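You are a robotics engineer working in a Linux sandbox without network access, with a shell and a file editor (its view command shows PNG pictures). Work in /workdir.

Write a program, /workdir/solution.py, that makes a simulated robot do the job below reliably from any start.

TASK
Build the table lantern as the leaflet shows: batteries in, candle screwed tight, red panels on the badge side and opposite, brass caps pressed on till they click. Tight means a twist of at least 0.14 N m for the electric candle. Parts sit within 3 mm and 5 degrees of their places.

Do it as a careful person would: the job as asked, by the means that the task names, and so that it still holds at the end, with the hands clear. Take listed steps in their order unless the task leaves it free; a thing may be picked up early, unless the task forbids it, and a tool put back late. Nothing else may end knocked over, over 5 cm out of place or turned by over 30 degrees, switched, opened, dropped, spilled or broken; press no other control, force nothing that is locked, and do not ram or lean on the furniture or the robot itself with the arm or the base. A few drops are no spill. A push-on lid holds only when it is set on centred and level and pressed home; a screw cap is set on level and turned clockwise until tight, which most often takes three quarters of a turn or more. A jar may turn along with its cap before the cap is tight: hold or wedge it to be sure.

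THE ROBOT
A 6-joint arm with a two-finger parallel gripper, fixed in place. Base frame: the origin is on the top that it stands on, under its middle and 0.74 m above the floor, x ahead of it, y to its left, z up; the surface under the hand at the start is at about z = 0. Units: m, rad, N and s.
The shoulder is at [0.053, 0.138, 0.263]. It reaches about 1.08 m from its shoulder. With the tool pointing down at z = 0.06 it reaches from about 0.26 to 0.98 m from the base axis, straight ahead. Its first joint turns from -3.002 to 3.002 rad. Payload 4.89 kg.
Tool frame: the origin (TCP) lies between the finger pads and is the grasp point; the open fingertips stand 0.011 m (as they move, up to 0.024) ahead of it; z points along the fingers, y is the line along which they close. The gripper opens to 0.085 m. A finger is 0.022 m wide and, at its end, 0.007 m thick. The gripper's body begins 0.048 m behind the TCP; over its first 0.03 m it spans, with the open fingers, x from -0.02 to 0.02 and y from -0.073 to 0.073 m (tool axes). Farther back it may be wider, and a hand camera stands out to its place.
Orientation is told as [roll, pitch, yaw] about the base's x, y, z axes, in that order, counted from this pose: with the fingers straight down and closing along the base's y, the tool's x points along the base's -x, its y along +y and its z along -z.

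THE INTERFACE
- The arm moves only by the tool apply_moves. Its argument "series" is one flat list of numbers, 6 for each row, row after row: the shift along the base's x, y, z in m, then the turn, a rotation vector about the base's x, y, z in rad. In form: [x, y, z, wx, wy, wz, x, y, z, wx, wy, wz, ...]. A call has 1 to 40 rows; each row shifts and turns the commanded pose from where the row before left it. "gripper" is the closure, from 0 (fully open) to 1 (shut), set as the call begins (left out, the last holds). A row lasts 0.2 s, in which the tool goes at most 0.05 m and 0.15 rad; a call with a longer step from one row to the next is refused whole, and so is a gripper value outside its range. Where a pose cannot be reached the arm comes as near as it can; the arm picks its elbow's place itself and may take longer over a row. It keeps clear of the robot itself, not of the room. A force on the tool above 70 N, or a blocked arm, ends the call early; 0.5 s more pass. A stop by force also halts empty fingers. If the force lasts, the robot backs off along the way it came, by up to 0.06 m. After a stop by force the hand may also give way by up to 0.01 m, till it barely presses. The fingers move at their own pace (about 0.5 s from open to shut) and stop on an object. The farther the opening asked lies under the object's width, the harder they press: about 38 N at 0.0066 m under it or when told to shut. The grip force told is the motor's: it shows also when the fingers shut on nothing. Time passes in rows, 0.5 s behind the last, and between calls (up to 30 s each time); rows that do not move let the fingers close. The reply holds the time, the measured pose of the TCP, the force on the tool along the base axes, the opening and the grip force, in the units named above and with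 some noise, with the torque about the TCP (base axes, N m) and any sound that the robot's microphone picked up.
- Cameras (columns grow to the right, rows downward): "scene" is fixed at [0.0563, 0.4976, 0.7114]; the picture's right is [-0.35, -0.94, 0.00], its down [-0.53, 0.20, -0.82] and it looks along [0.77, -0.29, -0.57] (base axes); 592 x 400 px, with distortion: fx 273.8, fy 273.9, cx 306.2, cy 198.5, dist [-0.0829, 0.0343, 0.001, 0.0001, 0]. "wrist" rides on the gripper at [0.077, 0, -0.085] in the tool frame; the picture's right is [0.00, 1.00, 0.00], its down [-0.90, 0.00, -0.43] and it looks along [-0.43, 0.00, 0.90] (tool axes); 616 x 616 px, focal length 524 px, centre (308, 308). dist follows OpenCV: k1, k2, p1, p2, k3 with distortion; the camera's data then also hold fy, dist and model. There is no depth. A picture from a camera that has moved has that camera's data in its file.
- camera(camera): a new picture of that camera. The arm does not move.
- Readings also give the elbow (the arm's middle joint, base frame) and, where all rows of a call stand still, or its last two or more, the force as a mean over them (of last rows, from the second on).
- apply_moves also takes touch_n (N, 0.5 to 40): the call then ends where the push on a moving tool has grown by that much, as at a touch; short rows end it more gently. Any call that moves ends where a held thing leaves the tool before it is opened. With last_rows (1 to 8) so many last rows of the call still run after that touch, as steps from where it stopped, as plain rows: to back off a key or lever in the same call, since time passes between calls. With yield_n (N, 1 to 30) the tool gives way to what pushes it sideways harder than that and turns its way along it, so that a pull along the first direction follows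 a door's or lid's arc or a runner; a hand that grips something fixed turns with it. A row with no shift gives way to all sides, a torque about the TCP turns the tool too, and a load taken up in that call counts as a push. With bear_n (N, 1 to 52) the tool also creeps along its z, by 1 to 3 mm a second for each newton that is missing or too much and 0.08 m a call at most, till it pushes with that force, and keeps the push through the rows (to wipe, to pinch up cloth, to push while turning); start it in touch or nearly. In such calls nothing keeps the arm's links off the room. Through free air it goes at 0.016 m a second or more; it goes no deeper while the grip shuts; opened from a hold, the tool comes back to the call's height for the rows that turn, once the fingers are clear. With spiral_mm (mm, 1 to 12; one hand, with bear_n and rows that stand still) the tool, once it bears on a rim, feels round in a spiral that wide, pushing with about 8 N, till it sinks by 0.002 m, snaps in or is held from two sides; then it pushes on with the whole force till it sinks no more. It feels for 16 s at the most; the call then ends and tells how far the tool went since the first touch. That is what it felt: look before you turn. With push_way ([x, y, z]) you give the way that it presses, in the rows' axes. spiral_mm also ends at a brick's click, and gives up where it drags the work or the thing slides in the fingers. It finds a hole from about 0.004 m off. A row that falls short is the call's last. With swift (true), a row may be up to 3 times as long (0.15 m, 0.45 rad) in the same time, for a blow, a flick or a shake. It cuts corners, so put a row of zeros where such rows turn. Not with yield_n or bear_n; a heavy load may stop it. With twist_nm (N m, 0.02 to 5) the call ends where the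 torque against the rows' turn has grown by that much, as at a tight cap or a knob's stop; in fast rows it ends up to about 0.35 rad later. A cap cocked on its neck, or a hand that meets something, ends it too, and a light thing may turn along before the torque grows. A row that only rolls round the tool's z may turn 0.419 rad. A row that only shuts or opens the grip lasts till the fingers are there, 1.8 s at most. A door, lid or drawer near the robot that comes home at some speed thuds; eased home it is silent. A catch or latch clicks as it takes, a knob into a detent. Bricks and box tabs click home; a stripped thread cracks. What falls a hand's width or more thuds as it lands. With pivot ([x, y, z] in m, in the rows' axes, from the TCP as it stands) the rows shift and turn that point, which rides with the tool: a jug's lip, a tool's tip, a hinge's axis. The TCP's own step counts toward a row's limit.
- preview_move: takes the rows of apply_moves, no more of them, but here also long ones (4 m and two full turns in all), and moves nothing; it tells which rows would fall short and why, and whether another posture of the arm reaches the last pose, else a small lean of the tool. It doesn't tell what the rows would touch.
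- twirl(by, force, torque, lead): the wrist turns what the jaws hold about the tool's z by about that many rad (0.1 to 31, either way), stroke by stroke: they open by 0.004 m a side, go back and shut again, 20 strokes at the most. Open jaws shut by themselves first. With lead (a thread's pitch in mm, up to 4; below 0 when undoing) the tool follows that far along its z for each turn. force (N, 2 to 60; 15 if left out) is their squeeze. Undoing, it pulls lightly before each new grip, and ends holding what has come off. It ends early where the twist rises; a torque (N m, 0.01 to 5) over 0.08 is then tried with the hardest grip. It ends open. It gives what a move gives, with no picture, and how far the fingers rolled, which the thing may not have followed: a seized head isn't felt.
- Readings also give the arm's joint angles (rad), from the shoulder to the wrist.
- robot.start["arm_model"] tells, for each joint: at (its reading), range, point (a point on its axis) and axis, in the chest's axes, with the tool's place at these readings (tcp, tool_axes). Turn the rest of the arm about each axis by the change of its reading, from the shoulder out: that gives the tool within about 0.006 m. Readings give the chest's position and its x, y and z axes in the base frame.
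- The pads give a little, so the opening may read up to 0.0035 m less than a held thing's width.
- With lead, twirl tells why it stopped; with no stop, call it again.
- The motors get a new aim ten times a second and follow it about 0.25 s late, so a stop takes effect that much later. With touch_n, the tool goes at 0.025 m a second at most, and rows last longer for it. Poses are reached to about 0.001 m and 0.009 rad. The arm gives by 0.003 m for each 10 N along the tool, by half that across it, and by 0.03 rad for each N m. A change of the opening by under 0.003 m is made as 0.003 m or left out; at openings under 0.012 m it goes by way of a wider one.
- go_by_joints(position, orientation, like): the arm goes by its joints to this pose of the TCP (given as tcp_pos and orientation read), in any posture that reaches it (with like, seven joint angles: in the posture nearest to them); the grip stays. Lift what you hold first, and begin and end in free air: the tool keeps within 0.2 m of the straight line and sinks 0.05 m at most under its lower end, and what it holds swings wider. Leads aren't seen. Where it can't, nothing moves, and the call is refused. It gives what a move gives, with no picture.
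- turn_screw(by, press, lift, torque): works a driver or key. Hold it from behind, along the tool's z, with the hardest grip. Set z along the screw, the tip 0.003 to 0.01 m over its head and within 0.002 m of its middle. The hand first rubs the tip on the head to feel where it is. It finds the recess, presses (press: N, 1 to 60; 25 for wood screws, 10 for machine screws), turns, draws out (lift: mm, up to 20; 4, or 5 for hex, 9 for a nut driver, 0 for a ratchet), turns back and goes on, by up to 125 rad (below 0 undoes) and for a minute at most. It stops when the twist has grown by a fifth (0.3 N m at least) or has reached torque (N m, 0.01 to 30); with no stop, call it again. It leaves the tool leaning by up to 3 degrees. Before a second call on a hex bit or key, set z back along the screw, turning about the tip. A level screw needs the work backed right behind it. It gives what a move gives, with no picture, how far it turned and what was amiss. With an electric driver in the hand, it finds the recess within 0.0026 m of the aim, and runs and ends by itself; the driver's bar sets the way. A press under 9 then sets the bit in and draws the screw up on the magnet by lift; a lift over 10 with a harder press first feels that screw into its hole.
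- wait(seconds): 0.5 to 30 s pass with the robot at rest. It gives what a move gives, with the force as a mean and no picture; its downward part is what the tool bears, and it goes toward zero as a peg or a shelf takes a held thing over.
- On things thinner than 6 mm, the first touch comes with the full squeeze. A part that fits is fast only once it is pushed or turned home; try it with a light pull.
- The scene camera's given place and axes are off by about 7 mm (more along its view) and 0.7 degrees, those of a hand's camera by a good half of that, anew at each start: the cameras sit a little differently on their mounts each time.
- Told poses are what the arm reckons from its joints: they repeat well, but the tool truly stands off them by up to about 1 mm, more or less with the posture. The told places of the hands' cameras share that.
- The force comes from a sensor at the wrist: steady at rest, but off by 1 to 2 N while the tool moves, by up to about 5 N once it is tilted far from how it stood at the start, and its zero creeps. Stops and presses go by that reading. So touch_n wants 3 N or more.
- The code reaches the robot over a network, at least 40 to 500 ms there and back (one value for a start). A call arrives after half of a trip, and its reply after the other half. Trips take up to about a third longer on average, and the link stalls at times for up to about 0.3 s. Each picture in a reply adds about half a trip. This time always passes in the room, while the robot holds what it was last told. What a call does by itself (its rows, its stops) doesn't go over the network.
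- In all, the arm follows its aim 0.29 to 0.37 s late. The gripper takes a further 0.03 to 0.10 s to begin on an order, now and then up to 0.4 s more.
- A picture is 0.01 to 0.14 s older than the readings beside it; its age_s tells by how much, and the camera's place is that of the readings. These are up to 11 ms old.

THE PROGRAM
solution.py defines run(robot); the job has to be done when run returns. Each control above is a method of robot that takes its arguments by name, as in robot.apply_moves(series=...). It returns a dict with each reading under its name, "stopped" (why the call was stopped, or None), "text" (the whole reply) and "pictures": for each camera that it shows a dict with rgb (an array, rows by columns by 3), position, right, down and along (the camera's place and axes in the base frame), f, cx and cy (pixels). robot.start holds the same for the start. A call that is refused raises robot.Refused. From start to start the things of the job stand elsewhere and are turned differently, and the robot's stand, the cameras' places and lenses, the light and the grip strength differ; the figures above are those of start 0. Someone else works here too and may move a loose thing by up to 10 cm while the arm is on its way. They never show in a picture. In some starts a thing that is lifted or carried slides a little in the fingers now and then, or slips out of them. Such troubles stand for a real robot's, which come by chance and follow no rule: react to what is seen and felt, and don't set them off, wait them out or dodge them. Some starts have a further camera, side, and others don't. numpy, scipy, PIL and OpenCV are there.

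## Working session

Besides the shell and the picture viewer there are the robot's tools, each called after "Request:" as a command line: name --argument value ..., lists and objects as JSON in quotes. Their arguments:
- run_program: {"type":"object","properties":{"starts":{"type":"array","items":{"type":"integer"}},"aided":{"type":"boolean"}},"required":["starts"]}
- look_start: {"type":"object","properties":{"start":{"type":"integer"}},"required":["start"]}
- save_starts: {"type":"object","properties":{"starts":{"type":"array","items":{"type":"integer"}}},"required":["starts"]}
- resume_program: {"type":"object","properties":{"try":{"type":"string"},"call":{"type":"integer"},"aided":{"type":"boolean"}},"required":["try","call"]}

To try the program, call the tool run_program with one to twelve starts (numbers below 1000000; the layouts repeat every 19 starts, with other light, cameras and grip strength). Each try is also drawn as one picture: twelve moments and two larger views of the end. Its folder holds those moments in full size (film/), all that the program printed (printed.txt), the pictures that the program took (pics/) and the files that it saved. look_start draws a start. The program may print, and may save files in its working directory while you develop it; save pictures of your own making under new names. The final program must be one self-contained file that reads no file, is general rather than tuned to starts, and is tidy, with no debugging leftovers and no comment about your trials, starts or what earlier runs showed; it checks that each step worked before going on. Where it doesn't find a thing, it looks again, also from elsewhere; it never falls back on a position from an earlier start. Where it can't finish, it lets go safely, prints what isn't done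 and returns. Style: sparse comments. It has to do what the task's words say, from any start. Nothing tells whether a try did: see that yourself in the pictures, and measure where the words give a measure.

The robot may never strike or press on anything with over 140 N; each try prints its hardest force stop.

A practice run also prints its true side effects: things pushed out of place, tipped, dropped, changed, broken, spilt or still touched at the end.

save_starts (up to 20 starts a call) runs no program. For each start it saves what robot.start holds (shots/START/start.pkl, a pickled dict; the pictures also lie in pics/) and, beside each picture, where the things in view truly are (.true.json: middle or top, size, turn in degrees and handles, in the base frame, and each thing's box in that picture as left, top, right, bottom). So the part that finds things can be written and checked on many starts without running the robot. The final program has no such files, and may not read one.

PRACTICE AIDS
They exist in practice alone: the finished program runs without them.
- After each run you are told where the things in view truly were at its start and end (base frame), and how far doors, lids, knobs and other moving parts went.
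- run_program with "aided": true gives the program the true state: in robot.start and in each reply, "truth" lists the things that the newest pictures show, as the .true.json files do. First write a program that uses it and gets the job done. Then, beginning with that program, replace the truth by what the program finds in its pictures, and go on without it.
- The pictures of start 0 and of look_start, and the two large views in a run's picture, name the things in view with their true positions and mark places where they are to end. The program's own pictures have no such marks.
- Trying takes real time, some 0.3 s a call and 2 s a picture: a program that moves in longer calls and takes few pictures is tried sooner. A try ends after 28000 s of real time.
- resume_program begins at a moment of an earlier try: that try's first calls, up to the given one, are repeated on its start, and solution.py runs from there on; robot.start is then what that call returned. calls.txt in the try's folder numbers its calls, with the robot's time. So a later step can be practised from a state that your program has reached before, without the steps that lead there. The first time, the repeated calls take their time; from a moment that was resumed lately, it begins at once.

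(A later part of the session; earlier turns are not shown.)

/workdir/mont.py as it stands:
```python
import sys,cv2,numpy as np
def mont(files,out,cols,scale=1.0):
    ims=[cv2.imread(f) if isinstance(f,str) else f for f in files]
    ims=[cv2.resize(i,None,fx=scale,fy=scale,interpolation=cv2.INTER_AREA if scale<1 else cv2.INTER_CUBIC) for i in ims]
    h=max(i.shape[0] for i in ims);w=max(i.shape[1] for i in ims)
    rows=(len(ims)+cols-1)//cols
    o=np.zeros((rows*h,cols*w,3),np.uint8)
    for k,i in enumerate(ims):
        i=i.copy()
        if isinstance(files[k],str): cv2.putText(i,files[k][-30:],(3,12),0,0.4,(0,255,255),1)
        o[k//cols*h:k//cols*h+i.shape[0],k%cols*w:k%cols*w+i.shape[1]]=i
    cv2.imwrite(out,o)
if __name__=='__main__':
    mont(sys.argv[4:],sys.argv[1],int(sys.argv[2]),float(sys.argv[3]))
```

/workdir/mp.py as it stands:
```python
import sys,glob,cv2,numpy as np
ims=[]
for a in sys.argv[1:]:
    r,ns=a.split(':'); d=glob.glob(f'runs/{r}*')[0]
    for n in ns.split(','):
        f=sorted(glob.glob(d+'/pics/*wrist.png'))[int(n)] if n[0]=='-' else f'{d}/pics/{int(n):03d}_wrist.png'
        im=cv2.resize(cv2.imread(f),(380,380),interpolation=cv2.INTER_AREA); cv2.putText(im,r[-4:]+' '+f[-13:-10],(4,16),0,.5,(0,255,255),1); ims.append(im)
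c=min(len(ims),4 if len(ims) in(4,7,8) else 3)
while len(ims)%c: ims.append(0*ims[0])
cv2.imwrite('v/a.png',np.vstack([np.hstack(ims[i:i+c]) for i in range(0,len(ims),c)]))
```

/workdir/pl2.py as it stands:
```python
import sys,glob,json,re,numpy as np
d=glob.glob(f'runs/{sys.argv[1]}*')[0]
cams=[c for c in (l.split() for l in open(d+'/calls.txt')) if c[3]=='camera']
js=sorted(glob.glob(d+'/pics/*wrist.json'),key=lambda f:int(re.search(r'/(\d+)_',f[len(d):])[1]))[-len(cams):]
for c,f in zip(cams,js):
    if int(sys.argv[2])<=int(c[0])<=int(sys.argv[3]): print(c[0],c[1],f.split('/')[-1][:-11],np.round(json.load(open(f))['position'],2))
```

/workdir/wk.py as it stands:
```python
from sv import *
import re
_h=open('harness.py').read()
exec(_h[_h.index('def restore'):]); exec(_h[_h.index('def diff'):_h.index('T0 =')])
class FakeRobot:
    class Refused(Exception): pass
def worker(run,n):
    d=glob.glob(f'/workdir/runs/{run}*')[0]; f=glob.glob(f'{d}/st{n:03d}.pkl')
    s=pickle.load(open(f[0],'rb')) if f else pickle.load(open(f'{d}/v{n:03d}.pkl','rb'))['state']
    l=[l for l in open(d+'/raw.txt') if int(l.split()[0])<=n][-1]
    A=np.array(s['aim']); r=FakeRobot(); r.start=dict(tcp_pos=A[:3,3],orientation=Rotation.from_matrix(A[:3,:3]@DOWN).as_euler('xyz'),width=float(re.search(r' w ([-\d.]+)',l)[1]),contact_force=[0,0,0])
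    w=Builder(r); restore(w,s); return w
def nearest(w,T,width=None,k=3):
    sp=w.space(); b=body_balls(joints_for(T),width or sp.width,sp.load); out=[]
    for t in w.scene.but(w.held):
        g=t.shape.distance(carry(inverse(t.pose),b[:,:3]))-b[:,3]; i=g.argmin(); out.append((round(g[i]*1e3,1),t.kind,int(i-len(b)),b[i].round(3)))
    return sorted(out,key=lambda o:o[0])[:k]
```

```bash
cd /workdir && cat src/d_scene.py
```

```text
# ---------------------------------------------------------------- finding things

WORK_AREA = ((0.05, -0.85), (1.05, 0.75))
# kind of rack: what it holds and how high that stands off the table
RACKS = {"post rack": ("post", 0.005), "panel rack": ("panel", 0.004), "strip rack": ("strip", 0.004)}
RACK_LEAN = {"panel": 0.14, "strip": 0.24}


def bare(t):
    return (np.ptp(t, axis=-1) < 0.17) & (np.abs(t[..., 1]) < 0.6)


def brassy(t):
    return t[..., 1] - t[..., 2] > 0.75


def green(t):
    return (t[..., 1] - t[..., 0] > 0.16) & (t[..., 1] - t[..., 2] > 0.03)


def creamy(t):
    return (t[..., 1] > 0.35) & (t[..., 0] - t[..., 2] > 0.08) & (t[..., 0] - t[..., 2] < 0.6)


def reddish(t):
    return t[..., 0] - t[..., 1] > 0.85


def bluish(t):
    return t[..., 2] - t[..., 0] > 0.2


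def walnut(t):
    return (t[..., 0] - t[..., 1] > np.maximum(t[..., 1] - t[..., 2] + 0.04, 0.24)) & (t[..., 1] < 0.1) & ~reddish(t)


def tipped(quarters, height):
    return pose((0, 0, height * MM), rot(EY * quarters * PI / 2))


# the ways in which a part can be put down and gripped again, the upright one first
RESTS = {
    "battery": [pose(), tipped(1, 7.1)],
    "candle": [pose(), tipped(1, 24)],
    "cap": [pose(), tipped(1, 9)],
    "post": [pose()] + [tipped(1, 9) @ turned(EZ, k * PI / 2) for k in range(4)],
    "strip": [pose()],
    "panel": [pose()],
    "frame": [pose(), tipped(0.7, 65), tipped(0.7, 65) @ turned(EZ, PI / 2)],
}
# the colour that gives a round thing away, and how far up its axis it lies
CUES = {"battery": [(green, 0.017)], "cap": [(brassy, 0.009)], "candle": [(brassy, 0.08), (creamy, 0.035)]}

GLYPH = (".#..........", ".##########.", ".....####...", "....#######.", ".##########.", "..#.#######.",
         "..####..###.", "..#########.", ".##########.", ".#..#######.", ".#..#######.")


def least_score(kind):
    """The share of a thing's edges that have to show. Fewer will do where its colour gives it away."""
    return 0.41 if kind in CUES else 0.48


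def marking(cue, xs, ys, zs, shows):
    """A colour, a grid of a part's points given in mm, and weights that count for or against the colour there."""
    points = np.array(list(itertools.product(xs, ys, zs)), float)
    coloured = np.array([shows(*point) for point in points])
    return cue, points * MM, np.where(coloured, 1 / coloured.sum(), -1 / np.sum(~coloured))


def in_disc(x, _, z):
    row, column = int((76 - z) // 4), int((x + 24) // 4)
    return np.hypot(x, z - 56) < 35 and not (0 <= row < 11 and 0 <= column < 12 and GLYPH[row][column] == "#")


def in_lattice(x, _, z):
    return abs(x) < 44 and 7.5 < z < 26 and abs(z - 26 + 18.5 * abs(x % 22 - 11) / 11) > 3


# for each kind, the markings of each of its sorts; a search starts from the first marking
MARKINGS = {
    "panel": [[marking(reddish, range(-38, 39, 4), [-1], range(18, 95, 4), in_disc)],
              [marking(bluish, range(-48, 49, 8), [-1], range(4, 90, 8), lambda x, _, z: abs(x) < 44 and 9 < z < 66)]],
    "strip": [[marking(reddish, np.arange(-18, 19) * 2.75, [-1.5], (3, 10, 14.5, 19, 23.5, 31), in_lattice)]],
    "post": [[marking(brassy, (-7, 0, 7), (-7, 0, 7), range(163, 204, 5), lambda x, y, z: x == y == 0 and 171 < z < 194),
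              marking(walnut, (-16, -5, 5, 16), (-16, -5, 5, 16), range(11, 170, 22), lambda x, y, _: np.hypot(x, y) < 9)]],
    "frame": [[marking(walnut, range(-80, 81, 20), range(-80, 81, 20), [6],
                       lambda x, y, _: max(abs(x), abs(y)) == 60 or (y == 0 and abs(x) < 60))]],
}


def breed_poses(shape, markings, views, masks, table):
    """Poses of any attitude that suit a part's colours and edges, bred from random ones. The best come first."""
    chance, seeds = np.random.default_rng(len(views)), []
    maps = [[np.float32(cue(view.tints) & mask) for cue, _, _ in markings] for view, mask in zip(views, masks)]
    for view, (first, *_) in zip(views, maps):
        _, labels, stats, _ = cv2.connectedComponentsWithStats(np.uint8(first))
        pixels = np.argwhere(first * stats[labels, cv2.CC_STAT_AREA] > 20)
        if len(pixels):
            odds = stats[labels[tuple(pixels.T)], cv2.CC_STAT_AREA] ** -0.7
            seeds += [view.hit(pixel[::-1], table.z + 0.25 * chance.uniform() ** 3)
                      for pixel in chance.choice(pixels, 800, p=odds / odds.sum())]
    seeds = np.repeat([spot for spot in seeds if table.inset(spot) > -0.06], 6, axis=0)
    if not len(seeds):
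        return []
    anchors, edges = markings[0][1][markings[0][2] > 0], shape.edges[::len(shape.edges) // 70]

    def merit(axes, origins, blurred):
        total = 0
        for view, images in zip(views, blurred):
            C = view.pose
            A, o = np.float32(C[:3, :3].T @ axes), np.float32((origins - C[:3, 3]) @ C[:3, :3])[..., None]

            def project(points):
                local = (A.reshape(-1, 3) @ np.float32(points.T)).reshape(len(A), 3, -1) + o
                scale = np.float32(view.focal) / np.maximum(local[:, 2], 0.01)
                return np.dstack([local[:, k] * scale + np.float32(view.middle[k]) for k in (0, 1)])

            colour = sum(sample(image, project(points)) @ weights for image, (_, points, weights) in zip(images, markings))
            at = project(edges[:, 0])
            u, v = np.moveaxis(project(edges[:, 0] + 0.002 * edges[:, 1]) - at, -1, 0)
            a, b = np.moveaxis(sample(view.field, at), -1, 0)
            inside = np.all(np.abs(at - view.middle) < view.size / 2, axis=-1)
            total = total + colour + np.mean(inside * (a * (v * v - u * u) - 2 * b * u * v) / (u * u + v * v + 0.1), axis=1)
        return total

    axes = Rotation.from_quat(chance.normal(size=(len(seeds), 4))).as_matrix()
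    origins = seeds - np.einsum("nij,nj->ni", axes, chance.choice(anchors, len(seeds)))
    for count, size in ((400, 1), (200, 0.6), (80, 0.35), (40, 0.2), (20, 0.1)):
        blurred = [[cv2.GaussianBlur(image, (0, 0), 7 * size) * mask for image in row] for row, mask in zip(maps, masks)]
        scores = np.concatenate([merit(axes[k:k + 5000], origins[k:k + 5000], blurred) for k in range(0, len(axes), 5000)])
        axes, origins, scores = (a[np.argsort(-scores)[:count]] for a in (axes, origins, scores))
        for _ in range(int(2000 / np.sqrt(count))):
            step = size * chance.normal(size=(2, len(axes), 3)) * chance.uniform(size=(2, len(axes), 3))
            new_axes = axes @ Rotation.from_rotvec(0.4 * step[0]).as_matrix()
            new_origins = origins + 0.015 * step[1] + np.einsum("nij,nj->ni", axes - new_axes, chance.choice(anchors, len(axes)))
            new_scores = merit(new_axes, new_origins, blurred)
            won = new_scores > scores
            axes[won], origins[won], scores[won] = new_axes[won], new_origins[won], new_scores[won]
    return [pose(origins[k], axes[k]) for k in np.argsort(-scores)]


def lookalikes(kind, T):
    """The poses that are easily taken for this one."""
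    if kind == "post":
        return [T @ turned(EZ, k * PI / 6) for k in range(12)]
    if kind == "frame":
        middle, turns = pose(0.006 * EZ), [turned(EX, a) @ turned(EZ, b) for a in (0, PI) for b in (0, PI / 2)]
    else:
        middle = pose(np.mean(SHAPES[kind].bounds, axis=0))
        turns = [turned(EY, a) for a in np.arange(0, 6, PI / 2 if kind == "panel" else PI)]
    return [T @ middle @ turn @ inverse(middle) for turn in turns]


def colour_match(markings, T, views, things):
    """Near 1 where the part's colours show just where they should."""
    def share(cue, points):
        found = cue(tint_at(carry(T, points), views, things))
        return found.sum() / (len(found) + 1)
    return np.mean([share(cue, points[weights > 0]) - share(cue, points[weights < 0]) for cue, points, weights in markings])


class Table:
    def __init__(self):
        self.z, self.outline = 0.0, None

    def grid(self, step):
        x, y = np.meshgrid(*(np.arange(low, high, step) for low, high in zip(*WORK_AREA)))
        return np.dstack([x, y, 0 * x + self.z])

    def find_outline(self, views, things):
        """Takes the table for the rectangle round the things and the bare patches that border on them."""
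        grid, votes = self.grid(0.01), 0
        points = grid.reshape(-1, 3)
        for view in views:
            votes = votes + view.sees(points, things) * np.where(bare(sample(view.tints, view.project(points))), 1, -1)
        clear = cv2.erode((votes > 0).reshape(grid.shape[:2]).astype(np.uint8), None)
        patches = cv2.connectedComponents(clear)[1].ravel()
        taken = np.concatenate([carry(t.pose, t.shape.cloud) for t in things if t.kind != "leaflet"])
        bordering = patches[(patches > 0) & (cdist(points, taken[::10]).min(1) < 0.05)]
        top = np.r_[taken, points[np.isin(patches, bordering)]]
        self.outline = cv2.boxPoints(cv2.minAreaRect(top[:, :2].astype(np.float32)))

    def spots(self, inset):
        return np.array([spot for spot in self.grid(0.02).reshape(-1, 3) if self.inset(spot) > inset])

    def inset(self, point):
        return cv2.pointPolygonTest(self.outline, (float(point[0]), float(point[1])), True)


class Scene:
    def __init__(self, things, table):
        self.things, self.table = list(things), table

    @property
    def z(self):
        return self.table.z

    def all(self, kind):
        return [t for t in self.things if t.kind == kind]

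    def but(self, *left_out):
        return [t for t in self.things if t not in left_out]

    def find_base(self, plan, lens):
        """The base, or None. Its look from several places also gives a first idea of how the camera sits."""
        shape, fits = SHAPES["base"], []
        places = [T for z in np.arange(-0.04, 0.061, 0.02) for T in plan.matches(shape, level(0, 0, z), PI / 2, 2)]
        for T, a in itertools.product(places, (0, PI / 2)):
            lens.error = np.eye(4)
            found = fit(shape, T @ turned(EZ, a), plan.views, (0.01, 0.01, 0.02, 0, 0, 0.1), reach=0.01, lens=lens)
            fits.append((found.score * (found.count > 150), found.pose, lens.error))
        score, T, lens.error = max(fits, key=lambda f: f[0])
        log('base', desc(T), score, 'next', max(f[0] for f in fits if apart(f[1], T)[0] > 0.08))  # DEV
        return Thing("base", T) if score > 0.7 else None

    def find_rack(self, kind, plan):
        """Adds the rack and the four parts in it."""
        shape, (part, foot) = SHAPES[kind], RACKS[kind]
        pattern = slab(*(shape.bounds[1] - shape.bounds[0]) / MM, 5, False)
        top = (foot + SHAPES[part].bounds[1][2]) / MM
        for x in RACK_SLOTS / MM:
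            if part == "post":
                pattern.patch((x, 0, top - 23), 9 * EX, 9 * EY)
            for off in {"post": (), "panel": (-5, 5), "strip": (-2, 2)}[part]:
                pattern.line((x + off, -53, top), (x + off, 53, top), EZ)
        best, choice = 0.0, None
        for T in plan.matches(pattern, level(0, 0, self.z), PI, 6):
            views = showing(plan.views, T[:3, 3], shape.radius)
            found = fit(shape, T, views, ON_TABLE, self.things + rack_load(kind, T), reach=0.008)
            rack, load = Thing(kind, found.pose), rack_load(kind, found.pose)
            fits = [fit_racked(t, views, self.things + [rack] + [o for o in load if o is not t]) for t in load]
            score = min(found.score, np.mean([f.score for f in fits]))
            if score > best and self.room_for(rack):
                best, choice = score, (rack, load, fits)
        if best > 0.4:
            rack, load, fits = choice
            for thing, found in zip(load, fits):
                thing.pose = found.pose
            self.things += [rack] + load

    def empty_slots(self, kind):
        """Parts of this kind as they would stand in the free slots of their rack."""
        return [part for rack in self.all(kind + " rack") for part in rack_load(rack.kind, rack.pose)
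                if all(apart(part.pose, t.pose)[0] > 0.01 for t in self.all(kind))]

    def room_for(self, thing):
        if thing.astray:
            return all(np.linalg.norm(o.centre - thing.centre) > 0.03 for o in self.all(thing.kind))
        spokes = carry(thing.pose, thing.shape.cloud) - thing.centre
        points = np.concatenate([thing.centre + share * spokes for share in (0, 0.35, 0.7, 1)])
        return all(o.shape.distance(carry(inverse(o.pose), points)).min() + o.shape.berth > -0.004
                   and np.linalg.norm(o.centre - thing.centre) > 0.01 for o in self.but(thing))

    def find_flat(self, kind, plan):
        """Places where the pictures show a flat-sided thing of this kind stand on the table, the best first."""
        shape, fits = SHAPES[kind], []
        for T in plan.matches(shape, level(0, 0, self.z), PI, 5):
            views = showing(plan.views, T[:3, 3], shape.radius)
            if kind == "frame":
                T = max((T, T @ turned(EZ, PI / 2)), key=lambda P: fit(FRAME_HANDLE, P, views, ON_TABLE).score)
            fits.append(fit(shape, T, views, ON_TABLE, self.things, reach=0.005))
        return sorted((f for f in fits if f.count > 40), key=lambda f: -f.support)

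    def find_astray(self, kind, views):
        """Places where the pictures show a fallen flat-sided part, however it lies, the best first."""
        shape, masks, fits = SHAPES[kind], [], []
        for view in views:
            mask = np.pad(np.ones(view.size[::-1] - 2, np.uint8), 1)
            for thing in self.all(kind):
                pixels = view.project(carry(thing.pose, thing.shape.cloud))
                if np.abs(pixels).max() < 5000:
                    cv2.fillConvexPoly(mask, cv2.convexHull(np.int32(pixels)), 0)
            masks.append(mask > 0)
        for markings in MARKINGS[kind]:
            guesses = []
            for T in breed_poses(shape, markings, views, masks, self.table):
                if len(guesses) < 3 and not any(near(T, P, 0.005, 0.1) for P in guesses):
                    guesses.append(T)
            for T in [P for guess in guesses for P in lookalikes(kind, guess)]:
                found = fit(shape, T, views, ANY_WAY, self.things)
                match = colour_match(markings, found.pose, views, self.things)
                found.match = match  # DEV
                if found.support > 2.5 and match > 0.28:
                    fits.append((found.score + match, found))
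        return [found for _, found in sorted(fits, key=lambda pair: -pair[0])]

    def find_leaflet(self, plan):
        """Adds or replaces the leaflet if it shows."""
        shape, others, fits = SHAPES["leaflet"], self.but(*self.all("leaflet")), []
        for T in plan.matches(shape, level(0, 0, self.z), 2 * PI, 16):
            found = fit(shape, T, plan.views, (0.02, 0.02, 0.005, 0, 0, 0.2), others, reach=0.02)
            ahead = found.pose[0, 3] > 0.25
            if ahead and found.count > 120 and found.score > 0.25 and is_paper(found.pose, plan.views):
                fits.append(found)
        log('leaflet', [(desc(f.pose), round(f.score, 2), f.count) for f in sorted(fits, key=lambda f: -f.score)[:3]])  # DEV
        if fits:
            T = max(fits, key=lambda f: f.score ** 2 * f.count).pose
            self.things = others + [Thing("leaflet", level(*T[:2, 3], self.z, heading(T[:3, 0])))]

    def surfaces(self, view, pixel, height):
        """Where a pixel's ray is at this height over the table, and over any low top that it meets."""
        yield view.hit(pixel, self.z + height)
        for thing in self.things:
            if thing.kind in (*RACKS, "base", "holder"):
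                spot = view.hit(pixel, self.z + thing.shape.boxes[0][1][2] + height)
                if thing.shape.distance(carry(inverse(thing.pose), [spot - (height + 0.001) * EZ]))[0] < 0:
                    yield spot

    def colour_spots(self, kind, views):
        """Each patch of a round thing's colour: its place, and a pose of the thing with the patch at the origin."""
        for (cue, along), rest in itertools.product(CUES[kind], RESTS[kind]):
            anchor, spots = carry(rest, along * EZ), []
            least, most = (0.035, 0.075) if cue is creamy else (0.004, 0.03)
            for view in views:
                _, _, stats, middles = cv2.connectedComponentsWithStats(cue(view.tints).astype(np.uint8))
                for area, pixel in zip(stats[1:, cv2.CC_STAT_AREA], middles[1:]):
                    for spot in self.surfaces(view, pixel, anchor[2]) if area > 12 else ():
                        size = np.sqrt(area) * np.linalg.norm(spot - view.pose[:3, 3]) / view.focal
                        if (least < size < most and spot[0] > 0.1 and np.hypot(*spot[:2]) < 1.1
                                and all(np.linalg.norm(spot - s) > 0.005 for s in spots)
                                and view.sees(spot[None], self.things)[0]):
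                            spots.append(spot)
                            yield spot, pose(-anchor) @ rest

    def find_round(self, kind, views):
        """Places where the pictures show a round thing of this kind, the best first."""
        shape, fits = SHAPES[kind], []
        for spot, rest in self.colour_spots(kind, views):
            best = showing(views, spot, 0)[:4]
            yaws = [0] if rest[2, 2] > 0.9 else np.arange(0, 2 * PI, min(PI / 8, 0.012 / shape.radius))
            for T in likeliest(shape, [level(*spot, yaw) @ rest for yaw in yaws], best, self.things, 0.006, 0.0015)[:3]:
                fits.append(fit(shape, T, best, ON_TABLE, self.things, reach=0.1 * shape.radius))
        return sorted((f for f in fits if f.count > 25), key=lambda f: -f.score)

    def add_found(self, kind, fits, wanted, astray=False):
        added = []
        for found in fits:
            thing = Thing(kind, found.pose)
            thing.astray = astray
            if found.score > least_score(kind) and len(self.all(kind)) < wanted and self.room_for(thing):
                self.things.append(thing)
                added.append(thing)
        return added


def rack_load(kind, T):
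    part, foot = RACKS[kind]
    return [Thing(part, T @ level(x, 0, foot, PI / 2)) for x in RACK_SLOTS]


def fit_racked(thing, views, others):
    """How a part stands in the slot in whose middle it was put."""
    if thing.kind == "post":
        turns, spread = [turned(EZ, k * PI / 2) for k in range(4)], (0.001, 0.001, 0.0005, 0.008, 0.008, 0.02)
    else:
        turns = [turned(EX, a) for a in np.linspace(-1, 1, 25) * RACK_LEAN[thing.kind]]
        spread = (0.002, 0.001, 0.0005, 0.02, 0.002, 0.01)
    T = likeliest(thing.shape, [thing.pose @ turn for turn in turns], views, others, 0.001, 0.001)[0]
    return fit(thing.shape, T, views, spread, others, T, 0.003 if thing.kind == "post" else 0.002)


def right_way_round(found, view, things):
    """A cap's fit or its reverse. The outline is alike from both ends, so a bore that shows counts extra."""
    def merit(f):
        bore = fit(CAP_BORE, f.pose, [view], (0.0005, 0.0005, 0, 0, 0, 0), things, f.pose, 0.001)
        return f.score + 0.6 * max(bore.score - CHANCE, 0)

    cap, away = SHAPES["cap"], unit((found.pose - view.pose)[:3, 3] * (1, 1, 0))
    reverse = found.pose @ pose(cap.bounds[1][2] * EZ, rot(EX * PI))
    rivals = [fit(cap, shifted(reverse, 0.002 * k * away), [view], (0.004, 0.004, 0, 0, 0, 0.1), things, reach=0.002)
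              for k in range(-3, 4)]
    return max(found, *rivals, key=merit)


def showing(views, point, radius):
    """The views that have this ball in their field, the nearest first."""
    def depth(view):
        return np.linalg.norm(point - view.pose[:3, 3])

    def inside(view):
        if not radius:
            return view.sees(point[None])[0]
        return np.all(np.abs(view.project(point) - view.middle) < view.size / 2 + radius * view.focal / depth(view))
    return sorted(filter(inside, views), key=depth)


def table_colour(views):
    """The middling colour of the cooler parts of the pictures, most of which are table."""
    logs = np.concatenate([view.logs[:view.size[1] // 2:8, ::8].reshape(-1, 3) for view in views])
    warmth = logs[:, 0] - logs[:, 2]
    return np.median(logs[warmth < np.percentile(warmth, 5) + 0.2], axis=0)


def is_paper(T, views):
    across, up = np.meshgrid(np.linspace(-0.2, 0.2, 12), np.linspace(0.03, 0.97, 8))
    t = tint_at(carry(T, np.c_[across.ravel(), 0.149 * up.ravel(), 0.005 + 0.259 * up.ravel()]), views, ())
    return len(t) > 30 and np.mean((t[:, 1] > -0.65) & (np.abs(t[:, 0] - t[:, 2] - 0.47) < 0.28)) > 0.5


def is_red(T, views, things):
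    """Whether a panel's print is red rather than blue, or None if too little of it shows."""
    x, z = (grid.ravel() for grid in np.meshgrid(np.linspace(-0.04, 0.04, 9), np.linspace(0.02, 0.095, 9)))
    tints = [np.zeros((0, 3))]
    for view in views:
        facing = unit(carry(inverse(T), view.pose[:3, 3]))[1]
        if abs(facing) > 0.2:
            tints.append(tint_at(carry(T, np.c_[x, 0 * x + 0.004 * np.sign(facing), z]), [view], things))
    t = np.concatenate(tints)
    share = np.mean(t[:, 0] - t[:, 1] > 0.7) - np.mean(t[:, 0] - t[:, 2] < -0.1) if len(t) > 25 else 0.0
    return bool(share > 0) if abs(share) > 0.08 else None


def facing_badge(T, views, things):
    """The base's pose, turned by quarters so that its red badge lies toward -y, or None if no badge shows."""
    badge = np.c_[np.linspace(-0.012, 0.012, 9), np.full(9, -0.0772), np.full(9, 0.029)]

    def glow(P):
        t = tint_at(carry(P, badge), views, [*things, Thing("base", P)])
        return np.percentile(2 * t[:, 0] - 1.5 * t[:, 1], 75) if len(t) else -np.inf
    best = max((T @ turned(EZ, k * PI / 2) for k in range(4)), key=glow)
    return best if glow(best) > 0.6 else None


def grooved(T, face, views, things):
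    """1 where the views show a dark groove along this face of a post, -1 where they show none, else 0."""
    line = np.linspace(0.04, 0.165, 16)[:, None] * EZ + 0.009 * face
    lanes, darkness = [carry(T, line + off * np.cross(EZ, face)) for off in (-0.006, 0, 0.006)], []
    for view in views:
        seen = view.sees(lanes[0], things) & view.sees(lanes[2], things)
        if seen.sum() > 3 and unit(carry(inverse(T), view.pose[:3, 3]) - 0.12 * EZ) @ face > 0.2:
            left, middle, right = (sample(view.logs, view.project(lane[seen]))[:, 0] for lane in lanes)
            darkness.append(np.median(np.minimum(left, right) - middle))
    return np.sign(max(darkness, default=0.25) - 0.25)


def facing_grooves(T, views, things, both):
    """A post's pose, turned by quarters to suit its grooves, or None if in doubt or if not both show as asked."""
    seen = np.array([grooved(T, face, views, things) for face in (EX, EY, -EX, -EY)])
    turns = [k for k in range(4) if np.all(seen * np.roll((1, 1, -1, -1), k) >= 0)]
    return T @ turned(EZ, turns[0] * PI / 2) if len(turns) == 1 and np.sum(seen > 0) > both else None
```

```bash
cd /workdir && python3 pl2.py 083_start1037 100 200 | head -40; sed -n 100,190p runs/083_start1037/calls.txt | cut -c1-150
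```

```text
104 242.8 125 [ 0.68 -0.15  0.22]
110 258.4 132 [ 0.73 -0.29  0.22]
124 275.8 148 [ 0.66 -0.23  0.24]
129 286.2 153 [ 0.96 -0.2   0.16]
135 303.8 160 [ 0.64 -0.36  0.23]
137 309.8 163 [ 0.52 -0.23  0.46]
139 314.4 165 [ 0.68 -0.47  0.46]
142 324.5 168 [ 0.64 -0.36  0.23]
153 353.6 181 [ 0.71 -0.37  0.27]
158 360.9 186 [ 0.75 -0.44  0.36]
160 365.0 188 [ 0.51 -0.31  0.37]
162 369.7 190 [ 0.83 -0.2   0.27]
164 374.1 193 [ 0.86 -0.02  0.27]
166 377.6 195 [ 0.74 -0.16  0.37]
168 383.2 197 [ 0.86 -0.02  0.27]
170 386.7 199 [ 1.   -0.08  0.27]
172 390.1 201 [ 0.83 -0.3   0.37]
174 398.1 204 [ 1.   -0.08  0.27]
176 402.4 206 [ 0.81 -0.05  0.27]
180 410.1 210 [0.39 0.16 0.53]
182 412.4 212 [0.25 0.31 0.53]
184 414.4 214 [0.38 0.43 0.51]
186 416.5 216 [0.5  0.31 0.51]
188 418.5 218 [0.57 0.16 0.51]
190 420.6 221 [ 0.6  -0.    0.51]
192 422.6 223 [ 0.57 -0.17  0.51]
194 424.7 225 [ 0.49 -0.32  0.51]
196 426.8 227 [ 0.34 -0.24  0.53]
198 429.1 229 [ 0.42 -0.05  0.53]
100 233.6 s apply_moves
101 235.2 s apply_moves
102 236.6 s apply_moves
103 242.8 s apply_moves
104 242.8 s camera
105 246.9 s apply_moves
106 248.3 s apply_moves
107 250.2 s apply_moves
108 256.8 s apply_moves
109 258.3 s apply_moves
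110 258.4 s camera
111 260.8 s apply_moves
112 261.7 s apply_moves
113 262.7 s apply_moves
114 263.6 s apply_moves
115 264.5 s apply_moves
116 265.5 s apply_moves
117 266.4 s apply_moves
118 267.4 s apply_moves
119 268.5 s apply_moves
120 269.8 s apply_moves
121 271.4 s apply_moves
122 272.7 s apply_moves
123 275.7 s apply_moves
124 275.8 s camera
125 279.7 s apply_moves
126 281.3 s apply_moves
127 283.0 s apply_moves
128 286.2 s apply_moves
129 286.2 s camera
130 290.4 s apply_moves
131 292.4 s apply_moves
132 294.5 s apply_moves
133 300.3 s apply_moves
134 303.7 s apply_moves
135 303.8 s camera
136 309.7 s apply_moves
137 309.8 s camera
138 314.3 s apply_moves
139 314.4 s camera
140 321.7 s apply_moves
141 324.4 s apply_moves
142 324.5 s camera
143 326.0 s apply_moves
144 335.7 s apply_moves
145 336.9 s apply_moves
146 337.9 s apply_moves
147 338.8 s apply_moves
148 340.0 s apply_moves
149 341.3 s apply_moves
150 342.8 s apply_moves
151 344.2 s apply_moves
152 353.6 s apply_moves
153 353.6 s camera
154 356.3 s apply_moves
155 357.8 s apply_moves
156 359.2 s apply_moves
157 360.8 s apply_moves
158 360.9 s camera
159 365.0 s apply_moves
160 365.0 s camera
161 369.7 s apply_moves
162 369.7 s camera
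163 374.0 s apply_moves
164 374.1 s camera
165 377.5 s apply_moves
166 377.6 s camera
167 383.1 s apply_moves
168 383.2 s camera
169 386.7 s apply_moves
170 386.7 s camera
171 390.0 s apply_moves
172 390.1 s camera
173 398.0 s apply_moves
174 398.1 s camera
175 402.3 s apply_moves
176 402.4 s camera
177 405.1 s apply_moves
178 406.2 s apply_moves
179 410.1 s apply_moves
180 410.1 s camera
181 412.3 s apply_moves
182 412.4 s camera
183 414.4 s apply_moves
184 414.4 s camera
185 416.4 s apply_moves
186 416.5 s camera
187 418.5 s apply_moves
188 418.5 s camera
189 420.5 s apply_moves
190 420.6 s camera
```

```bash
cd /workdir && grep -n -A40 "TAKE candle" runs/084_start1037/log.txt | cut -c1-200 | head -70; grep -n -A60 "TAKE candle" runs/084_start1018/log.txt | cut -c1-200 | head -70
```

```text
99:[128 265s] TAKE candle (802.5,-270.1,44.0) yaw 24.1 tilt 90.0 0.683 [-0.39  1.25  0.56  1.55  1.84  2.36]
100-[131 268s]   confirm d(0.0,0.2,1.3)mm r(1,0,0) 0.641 130
101-[133 272s]   gripped 0.0476 d(0.1,0.7,-0.5)mm r(1,1,3) [ 1.2 -0.2 -0.1] 39.9
102-[134 274s] PUT 2 [-0.98  0.92  1.33  1.35  0.62  0.57]
103-[137 282s]   hold d(0.7,0.1,0.0)mm r(-1,-5,-1) 0.51 115
104-[137 282s]   lantern d(0.0,0.0,0.0)mm r(0,0,0) 0 0
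105-[137 282s] SETBACK the lantern does not show where it was
106-[139 290s] find lantern (667.3,-305.2,20.0) yaw -162.3 tilt 0.0 0.863 203
107-[141 295s] find lantern (667.6,-305.1,20.0) yaw -162.2 tilt 0.0 0.859 352
108-[141 295s] PUT 2 [-0.99  0.92  1.33  1.34  0.62  0.57]
109-[144 304s]   hold d(0.2,0.1,0.0)mm r(0,0,0) 0.502 115
110-[144 304s]   lantern d(0.0,0.0,0.0)mm r(0,0,0) 0 0
111-[145 306s]   lower d(-0.2,0.3,1.5)mm r(-2,-3,1) [2.1 0.  0. ]
112-[151 315s]   lantern d(0.2,0.5,0.1)mm r(0,0,-0) 0.803 336
113-[153 319s]   gripped 0.048 d(0.4,-0.2,-0.9)mm r(2,2,-0) [ 0.6 -0.1  0.8] 39.8
114-[154 330s] SCREW 5.8 0.02 [-0.2 -0.7  0.5]
115-[158 345s] SCREW 11.6 0.01 [0.1 0.6 3.3]
116-[163 354s]   twist 12.3 0.18
117-[164 355s]   twist 12.4 0.22
118-[164 355s] SCREW 12.4 0.22 [ 1.  -0.7  0.5]
101:[132 291s] TAKE candle (802.1,-269.8,43.9) yaw 24.1 tilt 90.0 0.689 [-0.39  1.25  0.56  1.55  1.84  2.36]
102-[135 294s]   confirm d(0.0,0.3,0.2)mm r(3,0,0) 0.616 131
103-[137 298s]   gripped 0.0475 d(0.5,0.3,-0.7)mm r(-0,-1,4) [-1.  -0.1 -0.1] 45
104-[138 300s] PUT 2 [-0.98  0.92  1.34  1.35  0.62  0.58]
105-[141 309s]   hold d(1.5,-0.2,0.3)mm r(-1,-18,-2) 0.414 128
106-[141 309s]   lantern d(0.0,0.0,0.0)mm r(0,0,0) 0 0
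107-[141 309s] SETBACK the lantern does not show where it was
108-[143 316s] find lantern (667.0,-305.3,19.9) yaw -162.2 tilt 0.0 0.795 187
109-[145 322s] find lantern (667.0,-305.4,19.9) yaw -162.2 tilt 0.0 0.824 345
110-[145 322s] DOWN (650.0,170.0,19.9) yaw -60.0 tilt 0.0
111-[147 328s]   hold d(1.3,0.4,0.5)mm r(-1,-27,-1) 0.433 129
112-[148 331s]   down d(-0.3,0.3,3.5)mm r(-3,1,1) [0.  0.7 0. ]
113-[150 332s] SETBACK the candle has to be taken anew
114:[150 332s] TAKE candle (650.0,170.0,19.9) yaw -60.0 tilt 0.0 0 [0.06 0.6  1.82 2.42 1.57 1.11]
115-[153 337s]   confirm d(0.8,-1.6,0.0)mm r(0,0,0) 0.0925 129
116-[153 338s] SETBACK the candle is not where it was
117-[158 343s]   slots [(0.0, 0)]
118-[162 353s]   hint candle (698.5,187.8,19.9) yaw -0.0 tilt 0.0 0.753 -> 0.73 ['(698.5,188.0,19.9) yaw 0.0 tilt 0.0']
119-[162 353s] search candle ['(698.5,188.0,19.9) yaw 0.0 tilt 0.0']
120:[162 353s] TAKE candle (698.5,188.0,19.9) yaw 0.0 tilt 0.0 0 [0.08 0.69 1.65 2.34 1.57 0.08]
121-[165 357s]   confirm d(0.1,-0.0,0.0)mm r(0,0,0) 0.659 129
122-[167 361s]   gripped 0.048 d(-0.5,0.2,-0.9)mm r(-0,5,0) [-0.1  0.   0.1] 44.7
123-[168 363s] PUT 2 [-0.67  0.65  1.59  2.23  1.57  2.17]
124-[171 372s]   hold d(-0.2,-0.1,0.0)mm r(-1,19,0) 0.517 126
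125-[171 372s]   lantern d(-0.2,0.2,-0.1)mm r(0,0,1) 0.825 138
126-[172 375s]   lower d(-0.1,-0.1,1.3)mm r(1,4,-0) [-0.3 -0.3 -0.5]
127-[177 382s]   lantern d(0.0,-0.2,-0.2)mm r(0,0,-0) 0.814 343
128-[179 387s]   gripped 0.0473 d(0.1,0.1,-1.8)mm r(5,2,2) [-0.7  0.2  2.5] 44.4
129-[180 398s] SCREW 5.8 -0.02 [-0.5 -0.3 -0.4]
130-[184 412s] SCREW 11.6 0.03 [-0.7  0.6  0.1]
131-[189 422s]   twist 12.4 0.18
132-[190 423s]   twist 12.4 0.22
133-[190 423s] SCREW 12.4 0.22 [-0.4  0.   0. ]
```

```bash
cd /workdir && python3 mp.py 083_start1037:153,160,168,181,186,188 && python3 pl2.py 084_start1018 130 160; python3 pl2.py 084_start1037 130 152
```

```text
135 309.9 161 [ 0.96 -0.2   0.16]
141 327.2 168 [ 0.64 -0.36  0.23]
143 333.7 171 [ 0.52 -0.23  0.46]
145 338.7 173 [ 0.68 -0.47  0.46]
147 345.9 175 [0.68 0.12 0.2 ]
153 358.6 182 [0.61 0.24 0.23]
156 363.1 185 [0.54 0.28 0.37]
158 367.6 187 [0.8  0.21 0.37]
160 371.6 190 [0.8  0.22 0.3 ]
131 277.1 155 [ 0.96 -0.2   0.16]
137 293.6 162 [ 0.64 -0.36  0.23]
139 299.6 164 [ 0.52 -0.23  0.46]
141 304.2 166 [ 0.68 -0.47  0.46]
144 314.4 170 [ 0.64 -0.36  0.23]
151 331.8 178 [ 0.71 -0.37  0.27]
```

View /workdir/v/a.png

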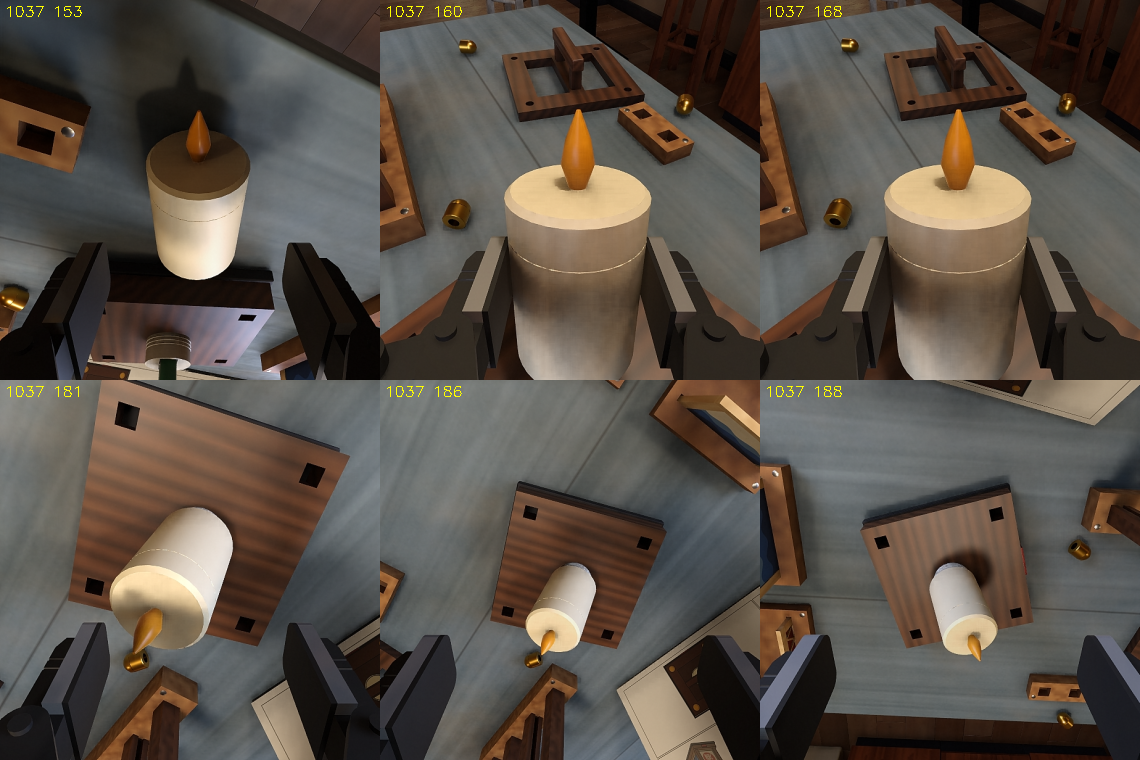

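```bash
cd /workdir && python3 mp.py 083_start1037:160 084_start1037:162 084_start1018:168,175 && cat t68.py | head -40; ls runs/084_start1018 runs/084_start1018/pics | head -20; cat dev.py
```

```text
"""cap direction: cases (view, right pose, others) from dev runs' pre-grasp pictures"""
from wk import *
import os,json
def view_of(d,n):
    p=pickle.load(open(f'{d}/v{n:03d}.pkl','rb')); w=worker(os.path.basename(d),n)
    s=p['state']; restore(w,s); T=p['told']
    pic=dict(rgb=cv2.imdecode(p['jpg'],1),position=T[:3,3],right=T[:3,0],down=T[:3,1],along=T[:3,2],f=p['f'],cx=p['mid'][0]+.5,cy=p['mid'][1]+.5)
    return w,View(pic,w.lens,p['tool'],p['width'])
def cases(pat='runs/05[0-58]_*'):
    for d in sorted(glob.glob(pat)):
        if not os.path.exists(d+'/log.txt'): continue
        L=open(d+'/log.txt').read().splitlines()
        for a,b in zip(L,L[1:]):
            m=re.search(r'TAKE cap \(([-\d.]+),([-\d.]+),.*tilt 9',a)
            if m and 'confirm' in b:
                n=int(b[1:].split()[0]); w,v=view_of(d,n)
                cap=min(w.scene.all('cap'),key=lambda t:np.hypot(*(t.pose[:2,3]*1e3-(float(m[1]),float(m[2])))))
                yield f'{d[5:]}:{n}',w,v,cap
def bad():
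    for n in (432,464,498):
        f=f'runs/060_start1019/pics/{n}_wrist'; j=json.load(open(f+'.json')); j['rgb']=cv2.imread(f+'.png')[...,::-1]
        C=told_pose(j); R=np.c_[[0,1,0],[-.9,0,-.43],[-.43,0,.9]]; R=R/np.linalg.norm(R,axis=0); tool=C@inverse(pose(CAMERA,R))
        w=Builder.__new__(Builder); w.lens=Lens(); w.scene=Scene((),Table()); w.scene.table.z=.0204
        v=View(j,w.lens,tool,.034); w.lens.cast=np.median(v.logs[150:230,200:400].reshape(-1,3),0)
        px={432:(311,312),464:(303,303),498:(308,308)}[n]; ray=C[:3,:3]@np.r_[(px-v.middle)/v.focal,1]; c=C[:3,3]+ray*(.0294-C[2,3])/ray[2]
        z=unit(ray*(1,1,0)); T=pose(c-.0103*z,np.c_[np.cross(np.cross(z,EZ),z),np.cross(z,EZ),z])
        cap=Thing('cap',T); w.scene.things.append(cap); yield f'1019:{n}',w,v,cap
BORE=Shape(1).circle((0,0,0),4,-1)
FLIP=pose(.0207*EZ,rot(EX*PI))
def dark(T,v,things):
    a=np.arange(16)*PI/8; ring=np.c_[np.cos(a),np.sin(a),0*a]
    i,o=(tint_at(carry(T,r*ring),[v],things) for r in (.0025,.006))
    return np.median(o.mean(1))-np.median(i.mean(1)) if min(len(i),len(o))>5 else np.nan
if __name__=='__main__':
    import json; out=[]
    for name,w,v,cap in itertools.chain(bad(),cases()):
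        row=[]; th=w.scene.but(cap)
        for T in (cap.pose,cap.pose@FLIP):
            f=fit(cap.shape,T,[v],(.004,.004,0,0,0,.1),th)
            b=fit(BORE,f.pose,[v],(.0005,.0005,0,0,0,0),th,f.pose,.001)
runs/084_start1018:
calls.txt
film
film.png
log.txt
pics
printed.txt
raw.txt
solution.py
st070.pkl
st076.pkl
st094.pkl
st104.pkl
st110.pkl
st123.pkl
st132.pkl
st138.pkl
st141.pkl
st145.pkl
st150.pkl
import glob,pickle,time,sys
for _f in sorted(glob.glob('/workdir/src/[a-y]_*.py')): exec(compile(open(_f).read(),_f,'exec'))
from mont import mont
log=print
np.set_printoptions(suppress=True,linewidth=160,precision=4)
def loadv(f,lens):
    d=pickle.load(open(f,'rb')); v=View(d,lens,pose(d['tcp'],d['R']),d.get('width',0.085)); v.truth=d.get('truth'); return v
def desc(T): return f'({T[0,3]*1e3:.1f},{T[1,3]*1e3:.1f},{T[2,3]*1e3:.1f}) yaw {np.degrees(heading(T[:3,0] if abs(T[2,2])>.7 else T[:3,2])):.1f} tilt {np.degrees(np.arccos(np.clip(T[2,2],-1,1))):.1f}'
def draw(v,things,sc=1,gam=0.7,others=()):
    im=cv2.resize((255*(v.rgb[...,::-1]/255)**gam).astype(np.uint8),None,fx=sc,fy=sc,interpolation=cv2.INTER_CUBIC if sc>=1 else cv2.INTER_AREA)
    v=v.without_load()
    for t in things:
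        _,px,_=visible_edges(t.shape,t.pose,v,[o for o in list(things)+list(others) if o is not t])
        for u in np.round((px+.5)*sc-.5).astype(int): im[u[1],u[0]]=(0,255,0)
    return im
```

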